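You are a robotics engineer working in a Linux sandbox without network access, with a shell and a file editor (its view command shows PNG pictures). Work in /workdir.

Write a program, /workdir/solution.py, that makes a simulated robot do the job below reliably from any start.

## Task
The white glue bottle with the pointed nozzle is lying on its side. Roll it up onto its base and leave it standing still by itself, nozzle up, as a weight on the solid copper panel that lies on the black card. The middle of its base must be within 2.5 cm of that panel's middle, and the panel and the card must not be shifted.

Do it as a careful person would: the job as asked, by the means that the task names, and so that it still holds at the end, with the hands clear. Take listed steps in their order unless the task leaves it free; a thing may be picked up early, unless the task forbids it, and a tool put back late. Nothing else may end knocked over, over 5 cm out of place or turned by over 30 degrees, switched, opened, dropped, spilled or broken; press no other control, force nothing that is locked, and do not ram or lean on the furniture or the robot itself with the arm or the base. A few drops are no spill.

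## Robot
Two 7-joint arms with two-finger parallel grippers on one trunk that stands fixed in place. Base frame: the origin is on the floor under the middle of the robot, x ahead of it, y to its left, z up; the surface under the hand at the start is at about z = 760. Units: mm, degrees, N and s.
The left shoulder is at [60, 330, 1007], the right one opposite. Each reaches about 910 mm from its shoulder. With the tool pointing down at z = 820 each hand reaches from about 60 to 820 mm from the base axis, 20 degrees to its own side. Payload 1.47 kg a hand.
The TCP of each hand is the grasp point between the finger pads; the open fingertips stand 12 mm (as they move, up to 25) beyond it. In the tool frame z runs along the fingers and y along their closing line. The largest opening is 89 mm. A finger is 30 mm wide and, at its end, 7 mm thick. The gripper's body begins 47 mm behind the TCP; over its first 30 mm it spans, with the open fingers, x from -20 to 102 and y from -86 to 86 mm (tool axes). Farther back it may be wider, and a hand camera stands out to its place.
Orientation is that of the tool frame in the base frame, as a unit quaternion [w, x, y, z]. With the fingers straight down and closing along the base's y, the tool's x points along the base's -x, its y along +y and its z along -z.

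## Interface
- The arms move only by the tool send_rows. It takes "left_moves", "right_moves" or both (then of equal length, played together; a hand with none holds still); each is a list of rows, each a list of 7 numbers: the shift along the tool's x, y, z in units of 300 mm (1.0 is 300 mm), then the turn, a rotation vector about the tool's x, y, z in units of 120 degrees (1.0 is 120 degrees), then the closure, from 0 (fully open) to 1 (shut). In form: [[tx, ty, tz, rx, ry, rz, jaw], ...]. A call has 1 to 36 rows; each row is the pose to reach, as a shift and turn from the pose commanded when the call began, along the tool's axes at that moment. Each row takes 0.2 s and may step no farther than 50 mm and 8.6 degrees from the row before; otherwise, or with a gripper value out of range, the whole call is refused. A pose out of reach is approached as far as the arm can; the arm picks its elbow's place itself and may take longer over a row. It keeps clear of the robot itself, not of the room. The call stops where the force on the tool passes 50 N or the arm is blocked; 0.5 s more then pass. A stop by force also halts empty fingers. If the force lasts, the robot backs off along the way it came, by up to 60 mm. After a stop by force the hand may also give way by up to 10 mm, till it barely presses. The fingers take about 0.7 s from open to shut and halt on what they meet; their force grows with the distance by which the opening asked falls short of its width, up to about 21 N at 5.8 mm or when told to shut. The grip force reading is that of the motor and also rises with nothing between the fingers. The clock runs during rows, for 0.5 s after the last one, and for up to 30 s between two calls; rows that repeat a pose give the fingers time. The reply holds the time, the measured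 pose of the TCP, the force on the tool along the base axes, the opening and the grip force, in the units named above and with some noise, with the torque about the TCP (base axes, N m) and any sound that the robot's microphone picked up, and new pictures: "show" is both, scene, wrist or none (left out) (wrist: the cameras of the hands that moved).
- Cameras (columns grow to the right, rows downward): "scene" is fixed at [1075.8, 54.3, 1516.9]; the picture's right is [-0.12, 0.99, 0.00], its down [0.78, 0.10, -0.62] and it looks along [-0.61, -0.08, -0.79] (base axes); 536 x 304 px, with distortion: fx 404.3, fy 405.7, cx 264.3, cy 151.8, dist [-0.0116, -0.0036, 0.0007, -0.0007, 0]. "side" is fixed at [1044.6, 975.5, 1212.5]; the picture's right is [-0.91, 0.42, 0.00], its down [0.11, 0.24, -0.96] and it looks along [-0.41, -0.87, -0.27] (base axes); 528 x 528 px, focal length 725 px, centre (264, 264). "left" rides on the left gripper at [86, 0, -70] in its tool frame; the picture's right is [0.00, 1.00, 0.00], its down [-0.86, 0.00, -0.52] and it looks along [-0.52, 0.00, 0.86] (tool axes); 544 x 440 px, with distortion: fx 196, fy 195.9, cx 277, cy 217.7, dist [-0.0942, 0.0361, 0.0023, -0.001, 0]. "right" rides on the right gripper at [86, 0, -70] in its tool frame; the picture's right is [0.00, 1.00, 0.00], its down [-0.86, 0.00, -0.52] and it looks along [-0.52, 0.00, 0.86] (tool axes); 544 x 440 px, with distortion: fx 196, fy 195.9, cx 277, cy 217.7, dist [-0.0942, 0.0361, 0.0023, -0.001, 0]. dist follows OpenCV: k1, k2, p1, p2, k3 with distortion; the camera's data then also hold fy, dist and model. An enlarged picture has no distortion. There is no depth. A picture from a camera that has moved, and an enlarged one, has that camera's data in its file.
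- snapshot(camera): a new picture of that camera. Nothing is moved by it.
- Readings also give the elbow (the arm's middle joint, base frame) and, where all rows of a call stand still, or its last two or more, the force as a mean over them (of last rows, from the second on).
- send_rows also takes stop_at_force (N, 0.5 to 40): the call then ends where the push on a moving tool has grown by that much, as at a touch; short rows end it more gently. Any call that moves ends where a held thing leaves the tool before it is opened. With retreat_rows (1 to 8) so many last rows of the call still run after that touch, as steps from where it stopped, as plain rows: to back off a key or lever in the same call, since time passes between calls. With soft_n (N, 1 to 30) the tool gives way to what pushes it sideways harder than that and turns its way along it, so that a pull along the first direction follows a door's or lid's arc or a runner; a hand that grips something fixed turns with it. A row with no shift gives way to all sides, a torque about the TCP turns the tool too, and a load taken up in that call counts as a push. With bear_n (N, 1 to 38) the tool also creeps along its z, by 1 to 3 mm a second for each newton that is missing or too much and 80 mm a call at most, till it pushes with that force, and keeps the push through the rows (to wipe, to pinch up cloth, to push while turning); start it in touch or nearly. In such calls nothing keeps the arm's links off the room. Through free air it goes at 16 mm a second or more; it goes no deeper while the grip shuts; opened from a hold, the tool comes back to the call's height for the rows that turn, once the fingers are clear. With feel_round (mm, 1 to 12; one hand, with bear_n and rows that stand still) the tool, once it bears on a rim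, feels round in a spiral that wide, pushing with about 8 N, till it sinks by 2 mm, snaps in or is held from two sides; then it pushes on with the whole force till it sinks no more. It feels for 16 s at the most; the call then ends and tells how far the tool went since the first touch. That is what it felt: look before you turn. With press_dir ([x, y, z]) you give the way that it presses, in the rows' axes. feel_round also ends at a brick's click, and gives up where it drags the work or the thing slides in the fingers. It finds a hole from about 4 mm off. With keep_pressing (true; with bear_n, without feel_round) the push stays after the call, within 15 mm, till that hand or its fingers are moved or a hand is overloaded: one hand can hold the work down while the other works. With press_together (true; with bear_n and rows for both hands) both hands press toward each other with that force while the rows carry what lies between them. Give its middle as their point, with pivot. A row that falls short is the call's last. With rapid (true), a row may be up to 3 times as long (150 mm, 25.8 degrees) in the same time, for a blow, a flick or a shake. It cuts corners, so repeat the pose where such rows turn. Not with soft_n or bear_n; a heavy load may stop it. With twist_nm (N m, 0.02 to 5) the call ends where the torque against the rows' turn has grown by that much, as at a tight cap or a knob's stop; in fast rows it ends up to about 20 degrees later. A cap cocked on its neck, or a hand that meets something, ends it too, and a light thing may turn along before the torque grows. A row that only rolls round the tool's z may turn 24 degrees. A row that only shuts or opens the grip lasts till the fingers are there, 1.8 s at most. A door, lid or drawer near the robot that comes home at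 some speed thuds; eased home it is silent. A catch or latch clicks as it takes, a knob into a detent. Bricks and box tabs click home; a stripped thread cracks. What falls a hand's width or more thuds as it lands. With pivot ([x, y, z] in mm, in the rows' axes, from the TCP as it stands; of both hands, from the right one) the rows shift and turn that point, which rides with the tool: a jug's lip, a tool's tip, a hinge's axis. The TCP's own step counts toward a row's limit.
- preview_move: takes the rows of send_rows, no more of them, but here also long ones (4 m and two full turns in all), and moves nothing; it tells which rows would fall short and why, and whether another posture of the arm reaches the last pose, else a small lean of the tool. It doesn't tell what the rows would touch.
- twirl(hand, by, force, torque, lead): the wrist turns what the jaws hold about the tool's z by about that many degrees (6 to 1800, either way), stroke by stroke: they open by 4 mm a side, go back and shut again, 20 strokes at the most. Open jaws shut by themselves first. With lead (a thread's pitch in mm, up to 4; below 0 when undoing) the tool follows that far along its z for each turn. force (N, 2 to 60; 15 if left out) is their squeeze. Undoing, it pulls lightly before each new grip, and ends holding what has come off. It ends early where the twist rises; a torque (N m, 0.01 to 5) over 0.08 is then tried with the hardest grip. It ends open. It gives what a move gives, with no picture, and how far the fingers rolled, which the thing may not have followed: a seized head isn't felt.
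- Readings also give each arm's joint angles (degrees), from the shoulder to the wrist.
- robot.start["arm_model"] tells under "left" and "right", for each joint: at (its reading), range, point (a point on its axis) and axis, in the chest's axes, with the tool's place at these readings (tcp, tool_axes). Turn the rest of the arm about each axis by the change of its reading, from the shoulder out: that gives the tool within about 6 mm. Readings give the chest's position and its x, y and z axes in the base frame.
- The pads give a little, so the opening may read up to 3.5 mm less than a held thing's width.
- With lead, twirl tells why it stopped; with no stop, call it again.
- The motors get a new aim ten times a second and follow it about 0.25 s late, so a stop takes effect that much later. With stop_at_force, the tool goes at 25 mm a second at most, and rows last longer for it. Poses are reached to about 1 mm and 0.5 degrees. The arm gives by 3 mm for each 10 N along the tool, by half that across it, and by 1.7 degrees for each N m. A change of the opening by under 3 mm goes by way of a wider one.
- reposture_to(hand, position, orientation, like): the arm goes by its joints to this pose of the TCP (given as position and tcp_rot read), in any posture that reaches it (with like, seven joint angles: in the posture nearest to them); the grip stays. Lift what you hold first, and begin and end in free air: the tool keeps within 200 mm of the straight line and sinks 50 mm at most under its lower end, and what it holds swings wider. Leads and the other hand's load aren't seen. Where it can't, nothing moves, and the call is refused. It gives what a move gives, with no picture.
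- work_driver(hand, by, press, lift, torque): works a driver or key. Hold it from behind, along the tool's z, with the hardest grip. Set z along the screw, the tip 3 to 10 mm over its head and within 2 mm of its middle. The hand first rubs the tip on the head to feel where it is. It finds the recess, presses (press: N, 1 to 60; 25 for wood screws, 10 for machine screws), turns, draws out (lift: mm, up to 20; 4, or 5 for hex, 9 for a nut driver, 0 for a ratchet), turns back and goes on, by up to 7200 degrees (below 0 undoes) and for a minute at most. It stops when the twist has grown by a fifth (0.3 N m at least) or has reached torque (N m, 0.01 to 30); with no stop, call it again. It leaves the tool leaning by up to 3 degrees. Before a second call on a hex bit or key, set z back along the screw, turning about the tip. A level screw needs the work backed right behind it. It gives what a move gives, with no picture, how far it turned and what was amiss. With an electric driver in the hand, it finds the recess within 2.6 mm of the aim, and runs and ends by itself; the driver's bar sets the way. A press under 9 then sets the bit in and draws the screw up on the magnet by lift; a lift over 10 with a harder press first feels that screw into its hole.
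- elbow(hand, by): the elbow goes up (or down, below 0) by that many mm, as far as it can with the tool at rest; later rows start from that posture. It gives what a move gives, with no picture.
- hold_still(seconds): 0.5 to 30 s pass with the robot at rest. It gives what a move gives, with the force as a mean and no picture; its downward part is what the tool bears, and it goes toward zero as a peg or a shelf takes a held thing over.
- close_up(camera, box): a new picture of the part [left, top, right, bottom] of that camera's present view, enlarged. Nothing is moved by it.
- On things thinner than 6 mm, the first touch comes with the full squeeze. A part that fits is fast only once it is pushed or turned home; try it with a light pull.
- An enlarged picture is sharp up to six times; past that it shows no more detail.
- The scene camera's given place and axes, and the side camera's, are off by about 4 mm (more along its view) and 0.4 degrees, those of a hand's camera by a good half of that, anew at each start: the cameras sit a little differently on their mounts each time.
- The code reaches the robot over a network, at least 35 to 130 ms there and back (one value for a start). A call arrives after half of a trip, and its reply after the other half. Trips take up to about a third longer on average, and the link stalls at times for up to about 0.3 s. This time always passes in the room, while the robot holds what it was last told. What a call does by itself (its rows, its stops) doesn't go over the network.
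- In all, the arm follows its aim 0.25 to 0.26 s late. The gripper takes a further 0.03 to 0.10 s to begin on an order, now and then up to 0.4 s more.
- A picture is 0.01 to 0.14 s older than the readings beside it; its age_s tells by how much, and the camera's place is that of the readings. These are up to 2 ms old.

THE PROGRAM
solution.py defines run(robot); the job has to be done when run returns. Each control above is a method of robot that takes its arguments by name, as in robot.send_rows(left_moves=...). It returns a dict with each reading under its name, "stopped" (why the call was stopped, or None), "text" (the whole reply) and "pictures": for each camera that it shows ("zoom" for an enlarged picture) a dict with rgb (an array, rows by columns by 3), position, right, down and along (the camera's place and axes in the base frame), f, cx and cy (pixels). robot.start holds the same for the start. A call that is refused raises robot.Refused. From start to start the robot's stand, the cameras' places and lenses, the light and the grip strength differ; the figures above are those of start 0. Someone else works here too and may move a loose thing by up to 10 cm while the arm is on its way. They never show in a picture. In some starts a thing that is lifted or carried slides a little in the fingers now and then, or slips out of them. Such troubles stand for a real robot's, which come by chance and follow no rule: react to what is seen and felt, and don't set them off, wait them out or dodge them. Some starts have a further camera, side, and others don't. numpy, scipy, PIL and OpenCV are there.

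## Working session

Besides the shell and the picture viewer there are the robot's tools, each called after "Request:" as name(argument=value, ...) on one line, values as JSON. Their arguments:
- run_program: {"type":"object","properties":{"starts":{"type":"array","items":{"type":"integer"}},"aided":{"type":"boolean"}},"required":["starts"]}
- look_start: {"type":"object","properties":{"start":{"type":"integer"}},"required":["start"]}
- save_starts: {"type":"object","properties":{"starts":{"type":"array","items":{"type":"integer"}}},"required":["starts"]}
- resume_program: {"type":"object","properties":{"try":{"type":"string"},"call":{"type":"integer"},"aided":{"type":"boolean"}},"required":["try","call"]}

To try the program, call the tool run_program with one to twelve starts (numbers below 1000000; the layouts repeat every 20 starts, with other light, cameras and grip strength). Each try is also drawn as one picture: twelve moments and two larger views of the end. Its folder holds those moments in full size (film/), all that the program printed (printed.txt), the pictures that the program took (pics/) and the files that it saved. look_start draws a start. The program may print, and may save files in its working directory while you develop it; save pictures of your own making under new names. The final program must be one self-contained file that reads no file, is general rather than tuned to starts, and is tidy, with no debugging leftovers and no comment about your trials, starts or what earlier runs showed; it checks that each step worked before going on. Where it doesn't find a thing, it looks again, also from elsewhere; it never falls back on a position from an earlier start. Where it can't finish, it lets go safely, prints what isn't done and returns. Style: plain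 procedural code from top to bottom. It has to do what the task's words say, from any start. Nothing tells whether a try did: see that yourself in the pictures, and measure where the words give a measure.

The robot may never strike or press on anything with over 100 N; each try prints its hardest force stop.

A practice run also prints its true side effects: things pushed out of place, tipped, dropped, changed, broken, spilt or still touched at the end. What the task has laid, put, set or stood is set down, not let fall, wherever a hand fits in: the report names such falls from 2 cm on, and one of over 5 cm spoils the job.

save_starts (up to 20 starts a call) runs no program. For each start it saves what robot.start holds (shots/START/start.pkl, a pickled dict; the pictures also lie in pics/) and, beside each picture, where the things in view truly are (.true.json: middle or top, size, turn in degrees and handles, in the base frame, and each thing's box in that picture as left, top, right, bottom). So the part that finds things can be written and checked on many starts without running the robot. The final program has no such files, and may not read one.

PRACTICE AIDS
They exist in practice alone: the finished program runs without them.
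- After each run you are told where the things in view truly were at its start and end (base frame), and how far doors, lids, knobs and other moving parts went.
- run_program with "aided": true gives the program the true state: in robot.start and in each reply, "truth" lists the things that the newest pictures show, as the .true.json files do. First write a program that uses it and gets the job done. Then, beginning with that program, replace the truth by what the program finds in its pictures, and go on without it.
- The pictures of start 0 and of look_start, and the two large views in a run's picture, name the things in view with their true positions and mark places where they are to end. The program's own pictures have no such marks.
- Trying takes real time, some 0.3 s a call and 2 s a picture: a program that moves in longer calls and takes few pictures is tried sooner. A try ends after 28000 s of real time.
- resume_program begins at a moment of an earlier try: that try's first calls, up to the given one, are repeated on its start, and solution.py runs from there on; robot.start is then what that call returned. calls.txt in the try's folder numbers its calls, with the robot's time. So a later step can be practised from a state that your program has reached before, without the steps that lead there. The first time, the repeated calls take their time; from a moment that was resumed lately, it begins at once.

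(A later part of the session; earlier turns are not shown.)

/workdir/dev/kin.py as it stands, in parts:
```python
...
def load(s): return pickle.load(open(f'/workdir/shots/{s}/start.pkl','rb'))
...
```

View /tmp/a.png

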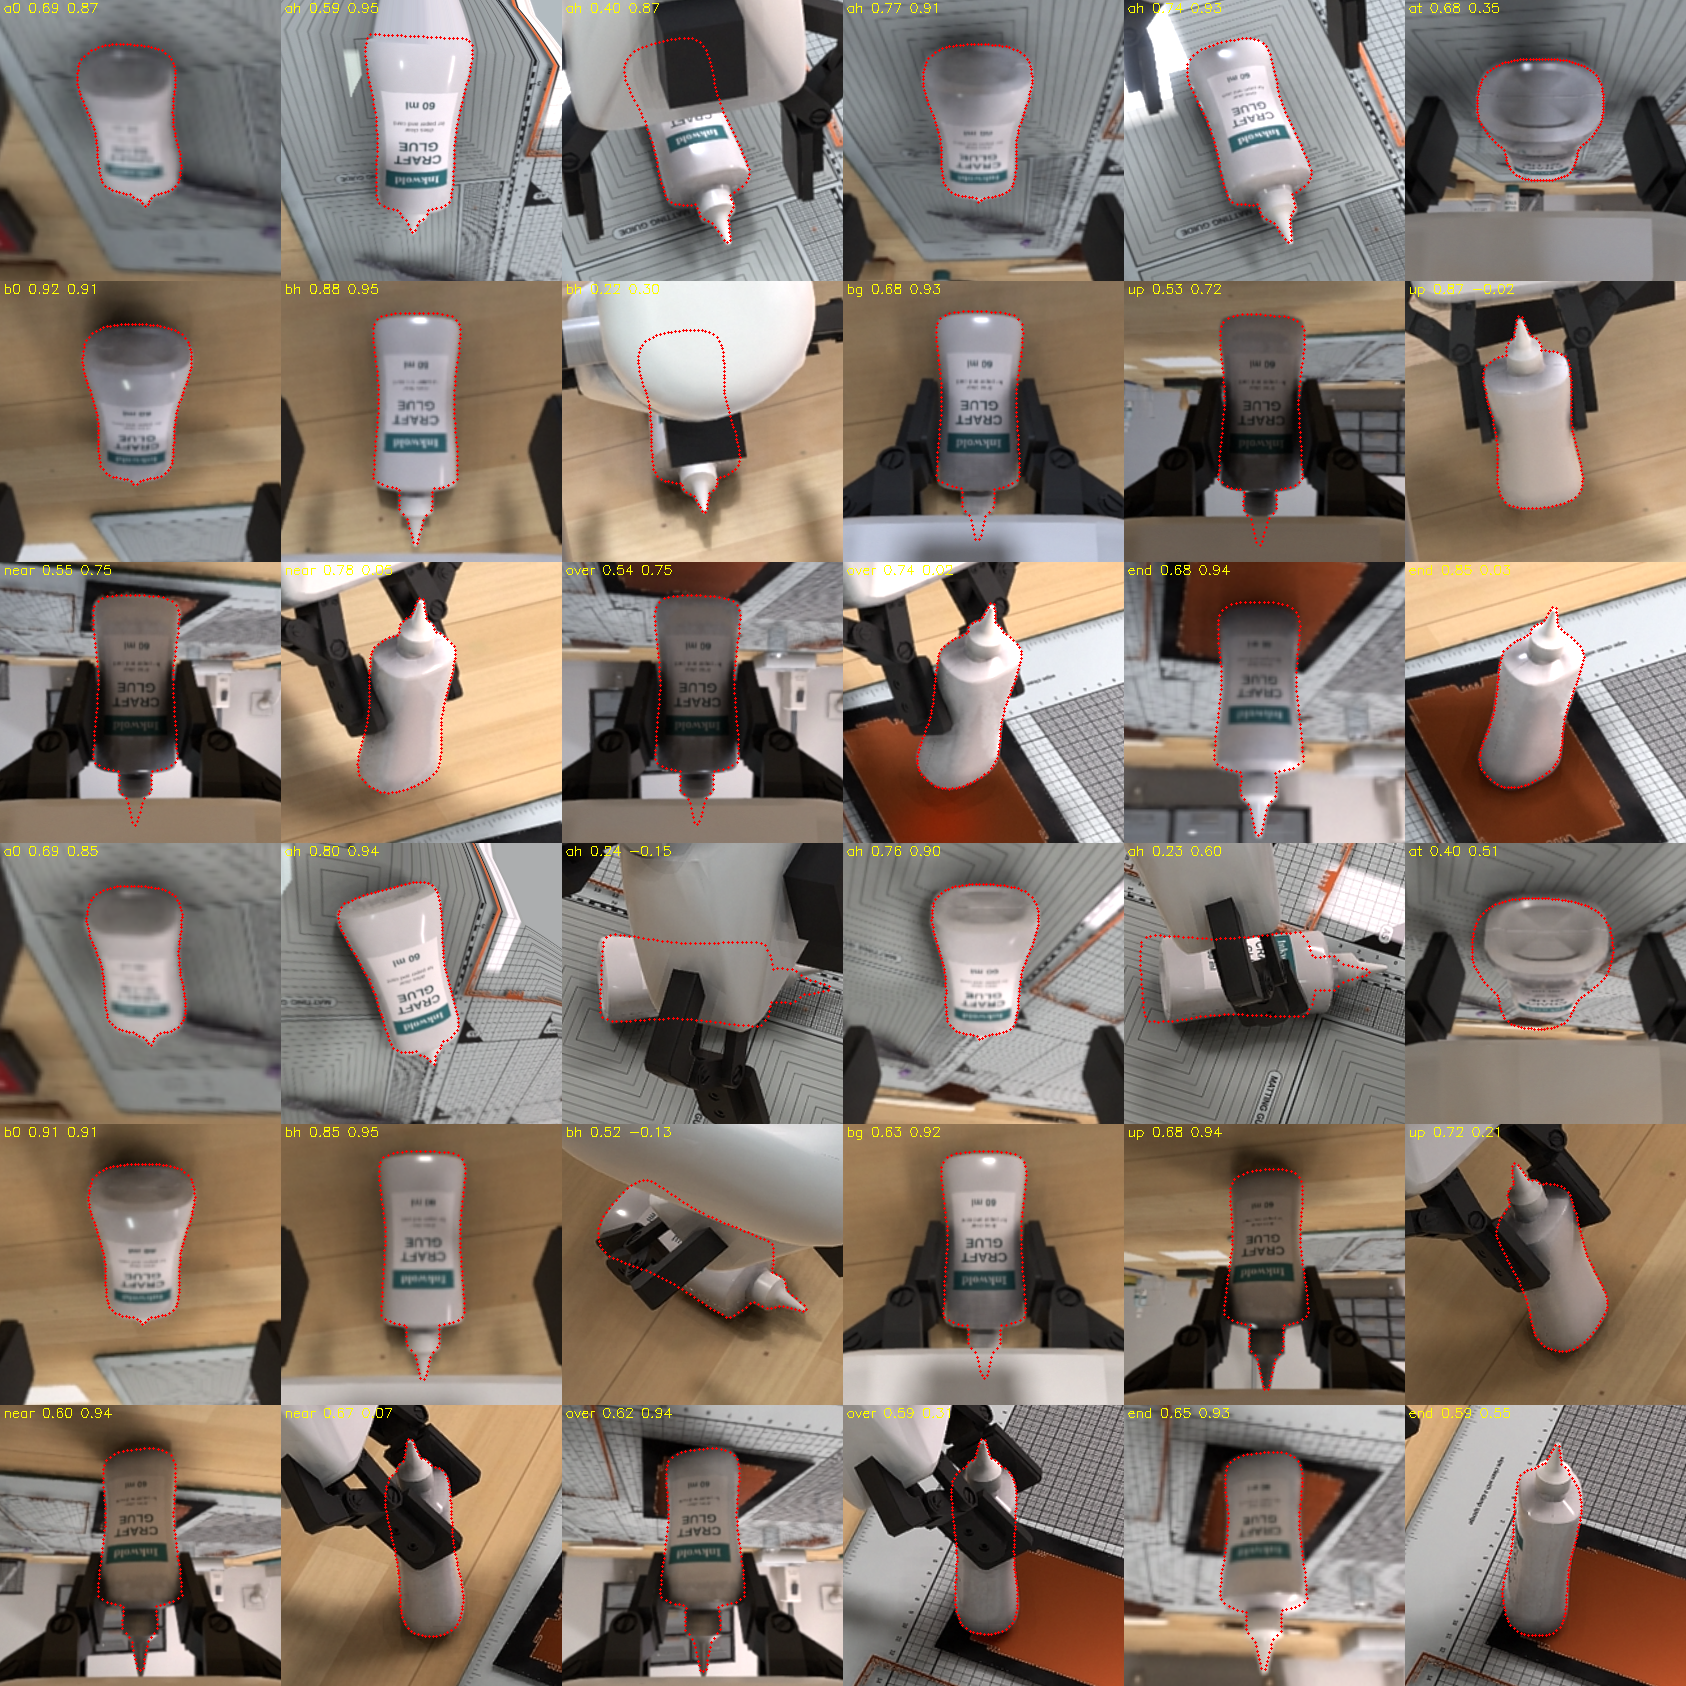

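```bash
cd /workdir; ls; ls dev runs; cat dev/vis.py; cat dev/data.py; cat dev/t1.py; cat dev/util.py
```

```text
dev
pics
runs
shots
solution.py
start0
summ.py
summ2.py
dev:
data.py
kin.py
mont.py
t1.py
util.py
vis.py

runs:
002_start0
003_start0
003_start1
003_start16
003_start19
003_start2
003_start3
import cv2
import numpy as np
from scipy.spatial import cKDTree
from scipy.spatial.transform import Rotation

DESK = 760.0
UP = np.array([0.0, 0.0, 1.0])

# The bottle's frame: origin in the middle of its base, z toward the nozzle, x across its wide side.
# Rings of its skin: height, half width, half thickness, squareness.
RINGS = np.array([
    [0, 19.5, 13.5, 2.6], [2, 21.2, 15.3, 2.6], [6, 22, 16, 2.6], [14, 21.6, 15.7, 2.6], [24, 20.3, 14.9, 2.6],
    [34, 19.3, 14.3, 2.6], [44, 19.2, 14.3, 2.6], [56, 20, 14.9, 2.6], [68, 21.1, 15.5, 2.6], [80, 21.4, 15.7, 2.6],
    [83, 17, 12.5, 2.4], [85, 8, 8, 2], [87, 8.5, 8.5, 2], [96, 8.5, 8.5, 2], [101, 4.2, 4.2, 2], [114, 1.2, 1.2, 2]])
# Print on the label: lower and upper edge, half width, darkness.
PRINT = [(56.5, 65.5, 15, 1.0), (59.3, 62.7, 10, 0.55), (47.8, 52.3, 10.3, 0.5), (41.3, 45.8, 8.3, 0.5),
         (35.3, 36.9, 6, 0.22), (32.2, 33.8, 10.3, 0.22), (23.8, 26.8, 5.7, 0.42)]
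MIDDLE = np.array([0.0, 0.0, 50.0])
BAND = 61.0


def skin():
    angle = np.linspace(0, 2 * np.pi, 40, endpoint=False)
    height, wide, thick, power = RINGS.T[:, :, None]
    radius = (abs(np.cos(angle)) ** power + abs(np.sin(angle)) ** power) ** (-1 / power)
    return np.stack([wide * radius * np.cos(angle), thick * radius * np.sin(angle), height + 0 * angle], -1)


def label():
    x, z = np.meshgrid(np.arange(-17, 17.1, 0.25), np.arange(19, 70.1, 0.25))
    ink = np.zeros(x.shape)
    for low, high, half, dark in PRINT:
        ink[(z >= low) & (z <= high) & (abs(x) <= half)] = dark
    wide, thick, power = (np.interp(z, RINGS[:, 0], RINGS[:, k]) for k in (1, 2, 3))
    y = thick * (1 - (abs(x) / wide) ** power) ** (1 / power)
    return np.stack([x, y, z], -1), ink


SKIN = skin()
LABEL, INK = label()


def unit(vector):
    return vector / np.linalg.norm(vector)


def project(picture, points):
    ray = points - picture['position']
    depth = np.maximum(ray @ picture['along'], 1.0)
    x, y = ray @ picture['right'] / depth, ray @ picture['down'] / depth
    if 'dist' in picture:
        k1, k2, p1, p2, k3 = picture['dist']
        r = np.minimum(x * x + y * y, 4.0)
        gain = 1 + r * (k1 + r * (k2 + r * k3))
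        x, y = x * gain + 2 * p1 * x * y + p2 * (r + 2 * x * x), y * gain + 2 * p2 * x * y + p1 * (r + 2 * y * y)
    return np.stack([picture['cx'] + picture['f'] * x, picture['cy'] + picture.get('fy', picture['f']) * y], -1)


def sample(image, pixels):
    return cv2.remap(image, pixels.astype(np.float32), None, cv2.INTER_LINEAR, borderMode=cv2.BORDER_REPLICATE)


def blur(image, sigma):
    return cv2.GaussianBlur(image, (0, 0), sigma)


def disc(size):
    return cv2.getStructuringElement(cv2.MORPH_ELLIPSE, (size, size))


SCALE = 2.0
EPS = 0.012
CLOSE = 5


def view_of(picture, point, half=100):
    """The picture redrawn as seen straight toward point, at a fixed scale, with maps of its edges and ink."""
    along = unit(point - picture['position'])
    right = unit(np.cross(picture['down'], along))
    down = np.cross(along, right)
    steps = np.arange(-half * SCALE, half * SCALE + 1) / SCALE
    pixels = project(picture, point + steps[None, :, None] * right + steps[:, None, None] * down)
    rgb = sample(picture['rgb'].astype(np.float32), pixels)
    plain = blur(np.log(cv2.morphologyEx(blur(rgb, 0.7), cv2.MORPH_CLOSE, disc(CLOSE)) + 20), 1.0)
    plain = np.dstack([plain.mean(2), 2 * (plain[..., 0] - plain[..., 1]), 2 * (plain[..., 2] - plain[..., 1])])
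    gy, gx = np.gradient(plain, axis=(0, 1))
    edges = np.dstack([(gx * gx - gy * gy).sum(2), (2 * gx * gy).sum(2)])
    edges /= (gx * gx + gy * gy).sum(2)[..., None] + EPS ** 2
    red = blur(rgb[..., 0], 0.7) + 5
    ink = 1 - red / cv2.morphologyEx(red, cv2.MORPH_CLOSE, disc(25))
    return dict(position=picture['position'], right=right, down=down, along=along, cx=half * SCALE, cy=half * SCALE,
                f=SCALE * np.linalg.norm(point - picture['position']), rgb=rgb, edges=edges, ink=ink, maps={})


def outline(view, pose, count=120):
    """Points of the bottle's outline in this view (bottle frame), and the doubled direction across it at each."""
    points = SKIN @ pose[:3, :3].T + pose[:3, 3]
    pixels = project(view, points)
    corner = pixels.min((0, 1)) - 2
    fine = np.int32(np.rint((pixels - corner) * 2))
    mask = np.zeros(fine.max((0, 1))[::-1] + 4, np.uint8)
    for k in range(len(fine) - 1):
        cv2.fillConvexPoly(mask, cv2.convexHull(fine[k:k + 2].reshape(-1, 2)), 1)
    rim = max(cv2.findContours(mask, cv2.RETR_EXTERNAL, cv2.CHAIN_APPROX_NONE)[0], key=len)[:, 0] / 2 + corner
    pick = np.linspace(0, len(rim), count, endpoint=False).astype(int)
    dx, dy = (np.roll(rim, -6, 0) - np.roll(rim, 6, 0))[pick].T
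    angle = 2 * np.arctan2(dx, -dy)
    nearest = cKDTree(pixels.reshape(-1, 2)).query(rim[pick])[1]
    depth = (points.reshape(-1, 3)[nearest] - view['position']) @ view['along']
    x, y = ((rim[pick] - [view['cx'], view['cy']]) / view['f']).T
    seen = view['position'] + depth[:, None] * (view['along'] + np.outer(x, view['right']) + np.outer(y, view['down']))
    return (seen - pose[:3, 3]) @ pose[:3, :3], np.stack([np.cos(angle), np.sin(angle)], -1)


def match(view, pose, poses, sigma):
    """How well the outline and the label agree with the view, for poses close to pose, blurred by sigma mm."""
    if sigma not in view['maps']:
        view['maps'][sigma] = blur(view['edges'], sigma * SCALE * 0.7), blur(view['ink'], sigma * SCALE)
    edges, ink = view['maps'][sigma]
    rim, across = outline(view, pose)
    eye = (view['position'] - pose[:3, 3]) @ pose[:3, :3]
    step = 5 if sigma < 2 else 10
    side = np.sign(eye[1]) or 1
    points = np.vstack([rim, (LABEL[::step, 3::step] * [side, side, 1]).reshape(-1, 3)])
    pixels = project(view, points @ poses[:, :3, :3].transpose(0, 2, 1) + poses[:, None, :3, 3])
    shape = (sample(edges, pixels[:, :len(rim)]) * across).sum(2).mean(1)
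    model = blur(INK, sigma * 4)[::step, 3::step].ravel()
    seen = sample(ink, pixels[:, len(rim):])
    seen = seen - seen.mean(1, keepdims=True)
    printed = seen @ unit(model - model.mean()) / np.sqrt((seen ** 2).sum(1) + 0.04 ** 2 * len(model))
    return shape, printed


def merit(shape, printed):
    return shape + 2 * np.maximum(printed - 0.45, 0)


def nudge(pose, changes):
    """Poses shifted (mm) and turned (degrees) about the bottle's middle, along its own axes."""
    moves = np.tile(np.eye(4), (len(changes), 1, 1))
    moves[:, :3, :3] = Rotation.from_rotvec(changes[:, 3:], degrees=True).as_matrix()
    moves[:, :3, 3] = changes[:, :3] + MIDDLE - moves[:, :3, :3] @ MIDDLE
    return pose @ moves


def refine(view, pose, spread, sigmas=(3, 3, 3, 1.5, 1.5, 1.5, 1.5, .8, .8, .8, .8, .8, .8)):
    random = np.random.default_rng(0)
    spread = np.array(spread, float)
    mean, root = np.zeros(6), np.eye(6)
    for sigma in sigmas:
        tries = mean + random.standard_normal((200, 6)) @ root.T
        scores = merit(*match(view, nudge(pose, mean[None] * spread)[0], nudge(pose, tries * spread), sigma))
        best = tries[np.argsort(0.004 * (tries ** 2).sum(1) - scores)[:20]]
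        root = np.linalg.cholesky(0.75 * (best - mean).T @ (best - mean) / 20 + 0.15 * root @ root.T)
        mean = best.mean(0)
    pose = nudge(pose, mean[None] * spread)
    shape, printed = match(view, pose[0], pose, 0.8)
    return pose[0], shape[0], printed[0]


def pose_at(base, heading, standing):
    ahead = np.array([np.cos(np.radians(heading)), np.sin(np.radians(heading)), 0])
    axis, front = (UP, -ahead) if standing else (ahead, UP)
    pose = np.eye(4)
    pose[:3] = np.column_stack([np.cross(front, axis), front, axis, base])
    return pose
import pickle,glob,numpy as np,cv2
from scipy.spatial.transform import Rotation as Rot
def true_pose(t,pose_at):
    # valid for bottles that started label-up and were turned about their wide axis
    hd=t['yaw']+90
    P=pose_at(np.zeros(3),hd,False)
    w=P[:3,0].copy();a=P[:3,2].copy()
    ang=90-t['tilt']
    R=Rot.from_rotvec(np.cross(a,[0,0,1])*np.radians(ang)).as_matrix()
    P[:3,:3]=R@P[:3,:3];P[:3,3]=np.array(t['centre'])-57*P[:3,2]
    if t['tilt']>80:P[2,3]+=.5
    return P
def shots(pat='003_*'):
    for f in sorted(glob.glob(f'/workdir/runs/{pat}/shots.pkl')):
        for s in pickle.load(open(f,'rb')):
            s['run']=f.split('/')[-2];yield s
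def tile(ims,cols):
    H=max(i.shape[0] for i in ims);W=max(i.shape[1] for i in ims)
    M=np.zeros((H*((len(ims)+cols-1)//cols),W*cols,3),np.uint8)
    for k,i in enumerate(ims): M[(k//cols)*H:(k//cols)*H+i.shape[0],(k%cols)*W:(k%cols)*W+i.shape[1]]=i
    return M
from vis import *;from data import *;import time
from PIL import Image
np.set_printoptions(precision=1,suppress=True)
ims=[]
for s in shots():
    if s['name'] not in('a0','ah','at','b0','bh','bg','up','near','over','end'):continue
    T=true_pose(s['bottle'],pose_at)
    for cam,pic in s['pics'].items():
        t=time.time()
        v=view_of(pic,T[:3,:3]@MIDDLE+T[:3,3])
        held=s['name'] in('up','near','over')
        sp=[3,4,4,5,2,3] if held else [5,5,3,0,0,8] if s['name']=='end' else [5,3,5,0,5,0]
        P,sh,pr=refine(v,T,sp)
        D=np.linalg.inv(T)@P
        print(s['run'],s['name'],cam,D[:3,:3]@MIDDLE+D[:3,3]-MIDDLE,Rot.from_matrix(D[:3,:3]).as_rotvec(degrees=True),'%.2f %.2f  %.2fs'%(sh,pr,time.time()-t))
        if s['run'].endswith(('start2','start16')):
            im=np.clip(v['rgb']*1.2,0,255).astype(np.uint8).copy()
            for p in project(v,outline(v,P)[0]@P[:3,:3].T+P[:3,3]): cv2.circle(im,tuple(np.int32(np.rint(p))),1,(255,0,0),-1)
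            im=im[60:-60,60:-60].copy();cv2.putText(im,'%s %.2f %.2f'%(s['name'],sh,pr),(3,12),0,.45,(255,255,0));ims.append(im)
Image.fromarray(tile(ims,6)).save('/tmp/a.png')
import json,pickle,numpy as np,cv2
from PIL import Image
def loadpic(path):
    c=json.load(open(path+'.json'))
    for k in ('position','right','down','along','dist'):
        if k in c: c[k]=np.array(c[k],float)
    c['rgb']=np.array(Image.open(path+'.png').convert('RGB'));return c
def proj(c,P):
    v=P-c['position'];z=v@c['along'];x=v@c['right']/z;y=v@c['down']/z
    if 'dist' in c:
        k1,k2,p1,p2,k3=c['dist'];r=x*x+y*y;g=1+r*(k1+r*(k2+r*k3))
        x,y=x*g+2*p1*x*y+p2*(r+2*x*x),y*g+p1*(r+2*y*y)+2*p2*x*y
    return np.stack([c['cx']+c['f']*x,c['cy']+c.get('fy',c['f'])*y],-1)
def samp(c,P):
    uv=proj(c,P).astype(np.float32);return cv2.remap(c['rgb'],uv[...,0],uv[...,1],cv2.INTER_CUBIC)
```

```bash
cd /workdir; cat solution.py; cat dev/kin.py; cat dev/mont.py
```

```text
import pickle, os
import numpy as np
from scipy.spatial.transform import Rotation as Rot

def tool(yaw, lean):
    return Rot.from_euler('z', yaw, degrees=True) * Rot.from_euler('y', 180 - lean, degrees=True)

def run(robot):
    st = {'r': robot.start, 'truth': robot.start['truth']}
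    shots = []
    def keep(r):
        if 'right_position' in r: st['r'] = r
        if r.get('truth'): st['truth'] = r['truth']
        return r
    def thing(n):
        for t in st['truth']:
            if t['name'] == n: return t
    def pose(h='right'):
        r = st['r']; w, x, y, z = r[h + '_tcp_rot']
        return np.array(r[h + '_position']), Rot.from_quat([x, y, z, w])
    def rows_to(p, R, jaw, mm=30, deg=6, h='right'):
        p0, R0 = pose(h)
        d = R0.inv().apply(np.array(p) - p0); w = np.degrees((R0.inv() * R).as_rotvec())
        n = int(min(36, max(1, np.ceil(np.linalg.norm(d) / mm), np.ceil(np.linalg.norm(w) / deg))))
        return [list(map(float, np.r_[d * k / n / 300, w * k / n / 120, jaw])) for k in range(1, n + 1)]
    def go(p, R, jaw, mm=30, deg=6, h='right', **kw):
        r = keep(robot.send_rows(**{h + '_moves': rows_to(p, R, jaw, mm, deg, h)}, **kw))
        print('GO', np.round(p), r['time_s'], r[h + '_position'], 'w', r[h + '_width'], r[h + '_finger_force'], 'F', r[h + '_wrist_force'], r[h + '_joint angles'], r['stopped'],
              [l for l in r['text'].split('\n') if not l.startswith(('left_', 'right_', 'chest', 'time', 'right joints', 'left joints'))])
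        return r
    def proj(c, P):
        v = np.array(P) - c['position']
        z = v @ c['along']
        return c['cx'] + c['f'] * (v @ c['right']) / z, c['cy'] + c['f'] * (v @ c['down']) / z, z
    def look(name, scene=False):
        pics = {'right': keep(robot.snapshot(camera='right'))['pictures']['right']}
        t = thing('craft glue bottle')
        if scene:
            c = robot.start['pictures']['scene']
            u, v, z = proj(c, t['centre']); h = 100 * c['f'] / z
            H, W = c['rgb'].shape[:2]
            box = [int(max(0, u - h)), int(max(0, v - h)), int(min(W, u + h)), int(min(H, v + h))]
            try: pics['zoom'] = robot.close_up(camera='scene', box=box)['pictures']['zoom']
            except robot.Refused as e: print(e)
        p, R = pose()
        print('LOOK', name, t['centre'], t['yaw'], t['tilt'], t['foot_top_z'], 'in tool', np.round(R.inv().apply(np.array(t['centre']) - p), 1))
        shots.append(dict(name=name, pics=pics, bottle=t, panel=thing('copper spacer panel'), tcp=p, rot=R.as_matrix(), width=st['r']['right_width']))
        pickle.dump(shots, open('shots.pkl', 'wb'))
        hd = t['yaw'] + 90
        a = np.array([np.cos(np.radians(hd)), np.sin(np.radians(hd)), 0])
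        return np.array(t['centre']) - 57 * a, a, hd
    def grasp(lean, s, name):
        b, a, hd = look(name + '0')
        for k in range(3):
            R = tool(hd, lean)
            go(b + s * a + [0, 0, 55], R, 0)
            b2, a, hd2 = look(name + 'h', True)
            moved = np.linalg.norm(b2 - b) > 5
            b, hd = b2, hd2
            if not moved: break
        go(b + s * a + [0, 0, 14], R, 0, stop_at_force=4)
        go(b + s * a + [0, 0, -10], R, 0, stop_at_force=3, mm=1.5)
        p, R = pose()
        look(name + 't')
        up = 12 * np.cos(np.radians(lean)) + 3
        go(p + [0, 0, up], R, 0)
        go(p + [0, 0, up], R, 1)
        look(name + 'g')
        return p + [0, 0, up], R
    pn = np.array(thing('copper spacer panel')['centre'])
    go([330, 430, 1050], tool(25, 0), 0, h='left')
    r = keep(robot.reposture_to(hand='right', position=[480, -120, 960], orientation=[float(x) for x in np.roll(tool(-9, 0).as_quat(), 1)], like=[26, 10, 0, 110, 0, 60, -145]))
    go([620, -60, 920], tool(-9, 0), 0)
    p, R = grasp(20, 38, 'a')
    go(p + [0, 0, 25], R, 1, mm=15)
    look('lift')
    R = tool(-9, 20)
    go([450, -140, p[2] + 25], R, 1, mm=20)
    look('carried', True)
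    if st['r']['right_width'] < 20: return
    go([450, -140, p[2] + 3], R, 1, stop_at_force=2)
    go([450, -140, p[2] - 14], R, 1, stop_at_force=2, mm=1)
    p, R = pose()
    go(p, R, 0)
    go(p + [0, 0, 45], R, 0)
    p, R = grasp(-45, 56, 'b')
    go(p + [0, 0, 20], R, 1, mm=15)
    look('lift2')
    R = tool(-9, 45)
    go([p[0], p[1], 760 + 56 + 28], R, 1, deg=5)
    look('up', True)
    if st['r']['right_width'] < 20: return
    R = tool(10, 45)
    q = pn - R.apply([0, 0, 1]) * [1, 1, 0] / .707 * 14
    go([q[0] - 110, q[1] - 20, 766 + 56 + 25], R, 1, mm=20)
    look('near', True)
    go([q[0], q[1], 766 + 56 + 25], R, 1, mm=15)
    look('over', True)
    if st['r']['right_width'] < 20: return
    go([q[0], q[1], 766 + 56 + 8], R, 1, stop_at_force=2)
    go([q[0], q[1], 766 + 56 - 12], R, 1, stop_at_force=2, mm=1)
    p, R = pose()
    look('down')
    go(p, R, 0.4)
    go(p, R, 0)
    go(p + R.apply([0, 0, -100]), R, 0, mm=20)
    look('end', True)
import numpy as np,pickle
from scipy.spatial.transform import Rotation as Rot
from scipy.optimize import least_squares
def load(s): return pickle.load(open(f'/workdir/shots/{s}/start.pkl','rb'))
def fk(m,q,chest=np.array([0,0,1007.])):
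    R=np.eye(3);t=np.zeros(3);pts=[];axs=[]
    for i in range(7):
        p=np.array(m['point'][i]);a=np.array(m['axis'][i]);a=a/np.linalg.norm(a)
        pts.append(R@p+t+chest);axs.append(R@a)
        Ri=Rot.from_rotvec(a*np.radians(q[i]-m['at'][i])).as_matrix()
        t=t+R@(p-Ri@p);R=R@Ri
    return R@np.array(m['tcp'])+t+chest,R@np.array(m['tool_axes']).T,np.array(pts),np.array(axs)
def ik(m,p,R,q0,it=60):
    q=np.array(q0,float);lo,hi=np.array(m['range']).T
    for k in range(it):
        pp,RR,pts,axs=fk(m,q)
        e=np.r_[p-pp,200*Rot.from_matrix(R@RR.T).as_rotvec()]
        if np.linalg.norm(e)<.3:break
        J=np.vstack([np.cross(axs,pp-pts).T,200*axs.T])
        dq=np.degrees(J.T@np.linalg.solve(J@J.T+100*np.eye(6),e))
        dq*=min(1,10/np.abs(dq).max())
        q=np.clip(q+dq,lo+1,hi-1)
    return q,np.linalg.norm(e)
def tool(yaw,lean):
    # lean>0: fingers point toward the heading
    return (Rot.from_euler('z',yaw,degrees=True)*Rot.from_euler('y',180-lean,degrees=True)).as_matrix()
if __name__=='__main__':
    np.set_printoptions(precision=0,suppress=True,linewidth=200)
    for s in (0,3,19):
        d=load(s);m=d['arm_model']['right'];print('start',s,m['at'])
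        for name,p,yaw,leans in [('near',(740,-142,794),-9,(-20,-10,0,10,20)),('far',(790,-142,794),-9,(0,10,15,20,25)),('stage',(480,-140,790),-9,(15,0,-30,-45,-50)),('place',(687,95,820),-9,(45,)),('place',(687,95,820),10,(45,))]:
            q=m['at']
            for l in leans:
                q,e=ik(m,np.array(p,float),tool(yaw,l),q)
                print(name,l,round(e,1),q,fk(m,q)[2][[3,4,6]].ravel())
import sys
from PIL import Image,ImageDraw
def mont(files,out,cols=3,scale=1):
    ims=[Image.open(f).convert('RGB') for f in files]
    ims=[i.resize((int(i.width*scale),int(i.height*scale))) for i in ims]
    W=max(i.width for i in ims);H=max(i.height for i in ims)
    M=Image.new('RGB',(W*cols,H*((len(ims)+cols-1)//cols)))
    for k,i in enumerate(ims):
        ImageDraw.Draw(i).text((3,3),'/'.join(files[k].split('/')[-3:]),fill=(255,255,0)); M.paste(i,((k%cols)*W,(k//cols)*H))
    M.save(out)
if __name__=='__main__': mont(sys.argv[4:],sys.argv[1],int(sys.argv[2]),float(sys.argv[3]))
```

View /workdir/start0/pics/000_scene.png

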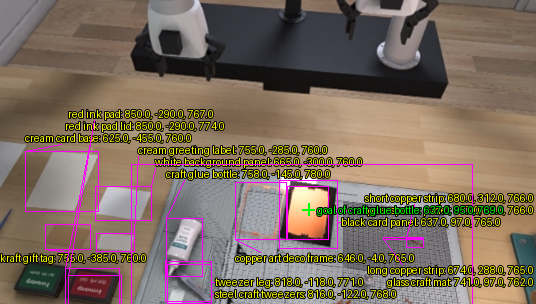

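```bash
cd /workdir; python3 dev/mont.py /tmp/m.png 3 1 runs/003_start0/pics/*right.png 2>/dev/null; ls runs/003_start0/pics runs/003_start0 | head -80; python3 - <<'E'
import pickle
d=pickle.load(open('shots/0/start.pkl','rb'))
print(d.keys())
for k,v in d['pictures'].items(): print(k,{a:(b if a!='rgb' else b.shape) for a,b in v.items()})
E
cat shots/0/pics/*scene.true.json | head -c 5000
```

```text
runs/003_start0:
calls.txt
film
film.png
pics
printed.txt
shots.pkl
solution.py

runs/003_start0/pics:
000_left.json
000_left.png
000_right.json
000_right.png
000_scene.json
000_scene.png
000_side.json
000_side.png
005_right.json
005_right.png
007_right.json
007_right.png
008_zoom.json
008_zoom.png
012_right.json
012_right.png
015_right.json
015_right.png
017_right.json
017_right.png
020_right.json
020_right.png
021_zoom.json
021_zoom.png
027_right.json
027_right.png
029_right.json
029_right.png
030_zoom.json
030_zoom.png
034_right.json
034_right.png
037_right.json
037_right.png
040_right.json
040_right.png
042_right.json
042_right.png
043_zoom.json
043_zoom.png
046_right.json
046_right.png
047_zoom.json
047_zoom.png
049_right.json
049_right.png
050_zoom.json
050_zoom.png
054_right.json
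054_right.png
058_right.json
058_right.png
059_zoom.json
059_zoom.png
dict_keys(['stopped', 'text', 'time_s', 'left_position', 'left_tcp_rot', 'left_wrist_force', 'left_wrist_torque', 'left_width', 'left_finger_force', 'left_joint angles', 'left_elbow', 'right_position', 'right_tcp_rot', 'right_wrist_force', 'right_wrist_torque', 'right_width', 'right_finger_force', 'right_joint angles', 'right_elbow', 'chest position', 'chest axes', 'pictures', 'arm_model'])
scene {'position': array([1075.8,   54.3, 1516.9]), 'right': array([-0.1245,  0.9922,  0.    ]), 'down': array([ 0.7819,  0.0981, -0.6156]), 'along': array([-0.6108, -0.0766, -0.7881]), 'f': 404.3, 'cx': 264.3, 'cy': 151.8, 'fy': 405.7, 'dist': array([-0.0116, -0.0036,  0.0007, -0.0007,  0.    ]), 'model': 'radial', 'age_s': 0.029, 'rgb': (304, 536, 3)}
right {'position': array([ 383.2, -179.1, 1044.4]), 'right': array([ 1.e-04,  1.e+00, -7.e-04]), 'down': array([8.559e-01, 3.000e-04, 5.172e-01]), 'along': array([ 5.172e-01, -6.000e-04, -8.559e-01]), 'f': 196.0, 'cx': 277.0, 'cy': 217.7, 'fy': 195.9, 'dist': array([-0.0942,  0.0361,  0.0023, -0.001 ,  0.    ]), 'model': 'radial', 'age_s': 0.047, 'rgb': (440, 544, 3)}
left {'position': array([ 340.4,  182.4, 1137.7]), 'right': array([ 1.0e-04,  1.0e+00, -1.1e-03]), 'down': array([8.558e-01, 5.000e-04, 5.173e-01]), 'along': array([ 0.5173, -0.0009, -0.8558]), 'f': 196.0, 'cx': 277.0, 'cy': 217.7, 'fy': 195.9, 'dist': array([-0.0942,  0.0361,  0.0023, -0.001 ,  0.    ]), 'model': 'radial', 'age_s': 0.053, 'rgb': (440, 544, 3)}
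side {'position': array([1044.6,  975.5, 1212.5]), 'right': array([-0.9069,  0.4213,  0.    ]), 'down': array([ 0.1128,  0.2428, -0.9635]), 'along': array([-0.4059, -0.8738, -0.2677]), 'f': 725.3, 'cx': 264.0, 'cy': 264.0, 'age_s': 0.034, 'rgb': (528, 528, 3)}
{"time_s": 0.0, "things": [{"name": "craft glue bottle", "centre": [758.0, -145.0, 780.0], "size": [44.0, 32.0, 114.0], "yaw": -99.0, "tilt": 90, "foot_top_z": [764.0, 797.0], "box": [166, 218, 202, 276]}, {"name": "copper spacer panel", "centre": [637.0, 95.0, 766.0], "size": [78.0, 117.0, 0.0], "yaw": -93.0, "tilt": 0, "foot_top_z": [765.0, 766.0], "box": [287, 186, 328, 239]}, {"name": "white background panel", "centre": [665.0, -300.0, 760.0], "size": [100.0, 70.0, 0.0], "yaw": -92.0, "tilt": 0, "foot_top_z": [760.0, 760.0], "box": [95, 186, 151, 220]}, {"name": "copper art deco frame", "centre": [646.0, -4.0, 765.0], "size": [83.0, 121.0, 0.0], "yaw": -95.0, "tilt": 0, "foot_top_z": [765.0, 765.0], "box": [235, 182, 286, 239]}, {"name": "cream greeting label", "centre": [755.0, -285.0, 760.0], "size": [70.0, 34.0, 0.0], "yaw": -87.0, "tilt": 0, "foot_top_z": [760.0, 760.0], "box": [96, 233, 134, 251]}, {"name": "black card panel", "centre": [637.0, 97.0, 765.0], "size": [104.0, 143.0, 0.0], "yaw": -94.0, "tilt": 0, "foot_top_z": [765.0, 765.0], "box": [279, 180, 337, 248]}, {"name": "cream card base", "centre": [625.0, -455.0, 760.0], "size": [110.0, 150.0, 0.0], "yaw": -88.0, "tilt": 0, "foot_top_z": [760.0, 760.0], "box": [25, 151, 98, 211]}, {"name": "long copper strip", "centre": [674.0, 288.0, 765.0], "size": [80.0, 3.0, 1.0], "yaw": 100.0, "tilt": 0, "foot_top_z": [765.0, 766.0], "box": [383, 237, 422, 239]}, {"name": "tweezer leg", "centre": [818.0, -118.0, 771.0], "moves": "turns", "axis": [0.85, -0.53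, 0.0], "pivot": [841.0, -81.0, 767.0], "now": -0.0, "shut_open": [0.0, 4.0], "box": [167, 264, 211, 303]}, {"name": "steel craft tweezers", "centre": [816.0, -122.0, 768.0], "size": [120.0, 13.0, 5.0], "yaw": -122.0, "tilt": 0, "foot_top_z": [765.0, 771.0], "box": [165, 261, 211, 301]}, {"name": "kraft gift tag", "centre": [755.0, -385.0, 760.0], "size": [80.0, 44.0, 0.0], "yaw": -94.0, "tilt": 0, "foot_top_z": [760.0, 760.0], "box": [45, 224, 90, 249]}, {"name": "short copper strip", "centre": [680.0, 312.0, 766.0], "size": [35.0, 4.0, 2.0], "yaw": 68.0, "tilt": 1, "foot_top_z": [765.0, 767.0], "box": [406, 238, 423, 247]}, {"name": "glass craft mat", "centre": [741.0, 97.0, 762.0], "size": [610.0, 380.0, 5.0], "yaw": -90.0, "tilt": 0, "foot_top_z": [760.0, 765.0], "box": [131, 164, 472, 310]}, {"name": "red ink pad lid", "centre": [850.0, -290.0, 774.0], "size": [80.0, 56.0, 11.0], "yaw": -90.0, "tilt": 0, "foot_top_z": [769.0, 780.0], "box": [65, 268, 119, 304]}, {"name": "red ink pad", "centre": [850.0, -290.0, 767.0], "size": [80.0, 56.0, 15.0], "yaw": -90.0, "tilt": 0, "foot_top_z": [760.0, 775.0], "box": [68, 275, 121, 306]}]}
```

```bash
cd /workdir; python3 dev/mont.py /tmp/m.png 3 1 runs/003_start*/pics/005_right.png
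```

```text
(no output)
```

View /tmp/m.png

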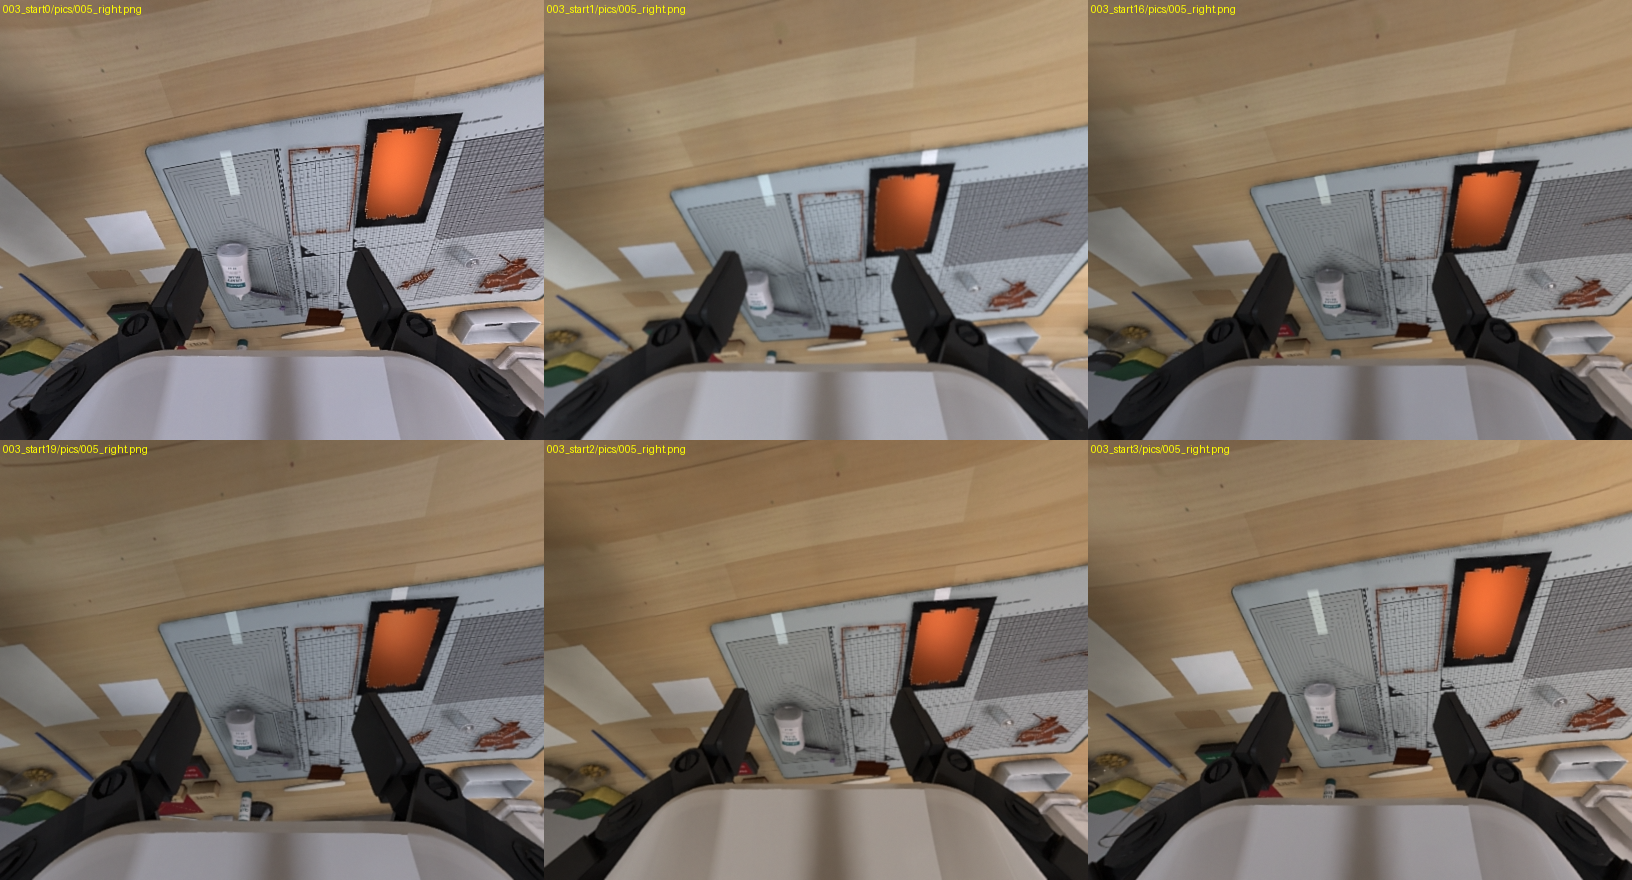

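```bash
cd /workdir; grep -ril "lifted" runs | head; cat runs/003_start1/calls.txt | cut -c1-200 | head -40; cut -c1-260 runs/003_start1/printed.txt | tail -12
```

```text
1 3.1 s send_rows
2 5.0 s reposture_to
3 6.7 s send_rows
4 6.8 s snapshot
5 9.1 s send_rows
6 9.2 s snapshot
7 9.3 s close_up
8 10.6 s send_rows
9 10.6 s snapshot
10 10.7 s close_up
11 13.0 s send_rows
12 15.5 s send_rows
13 15.6 s snapshot
14 16.4 s send_rows
15 17.6 s send_rows
16 17.7 s snapshot
17 18.7 s send_rows
18 18.7 s snapshot
19 20.7 s send_rows
20 20.8 s snapshot
21 20.8 s close_up
GO [ 708. -175.  835.] 10.6 [708.0, -175.0, 835.5] w 88.7 0.1 F [0.2, -0.2, -0.8] [18.2, 34.7, -4.1, 98.0, -9.9, 28.7, -150.9] None []
LOOK ah [727.0, -177.0, 780.0] -96.0 90 [764.0, 797.0] in tool [ 1.4 -0.2 58.7]
GO [ 708. -175.  794.] 13.0 [708.5, -174.9, 793.9] w 88.7 0.0 F [1.2, -0.3, 0.3] [17.7, 39.4, -3.8, 97.3, -10.6, 25.3, -150.0] None []
GO [ 708. -175.  770.] 15.5 [708.6, -174.7, 781.7] w 88.7 0.1 F [-0.1, -0.2, -0.1] [18.1, 40.7, -4.3, 97.6, -11.1, 23.4, -148.8] stopped in row 10 (right hand): the force on the tool changed by as much as was asked; the commanded pose now lies on the row's lin
LOOK at [727.0, -177.0, 780.0] -96.0 90 [764.0, 797.0] in tool [-16.8  -0.2   7.9]
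GO [ 709. -175.  796.] 16.4 [707.5, -175.2, 795.5] w 88.7 0.1 F [0.1, 0.1, 0.3] [17.9, 38.9, -3.9, 98.0, -11.2, 24.8, -149.0] None []
GO [ 709. -175.  796.] 17.6 [709.3, -174.4, 797.0] w 40.3 28.0 F [0.0, 0.2, 0.6] [17.9, 39.1, -3.9, 97.6, -11.2, 24.9, -148.9] None []
LOOK ag [727.0, -176.0, 781.0] -95.0 90 [764.0, 797.0] in tool [-11.2   0.3  21.1]
GO [ 709. -175.  821.] 18.7 [708.3, -175.2, 820.2] w 40.3 27.8 F [0.1, -0.2, -0.4] [17.3, 36.5, -3.1, 97.3, -11.0, 28.3, -149.7] None []
LOOK lift [726.0, -177.0, 804.0] -95.0 91 [787.0, 821.0] in tool [-11.3   0.1  21.3]
GO [ 450. -140.  821.] 20.7 [606.0, -160.1, 820.1] w 0.0 22.3 F [-0.1, 0.6, -0.1] [24.5, 21.9, -6.4, 121.1, -18.4, 20.0, -137.7] stopped in row 7 (right hand): the held thing left the tool; the commanded pose is now the measured one ['stopped in row 7 (right h
LOOK carried [710.0, -171.0, 780.0] -95.0 90 [764.0, 797.0] in tool [-84.7   2.1  73.2]
```

```bash
cd /workdir; python3 dev/mont.py /tmp/m.png 4 0.75 $(for s in 0 1 2 3 4 5 6 7 8 9 10 11 12 13 14 15 16 17 18 19; do ls shots/$s/pics/*scene.png; done)
```

```text
(no output)
```

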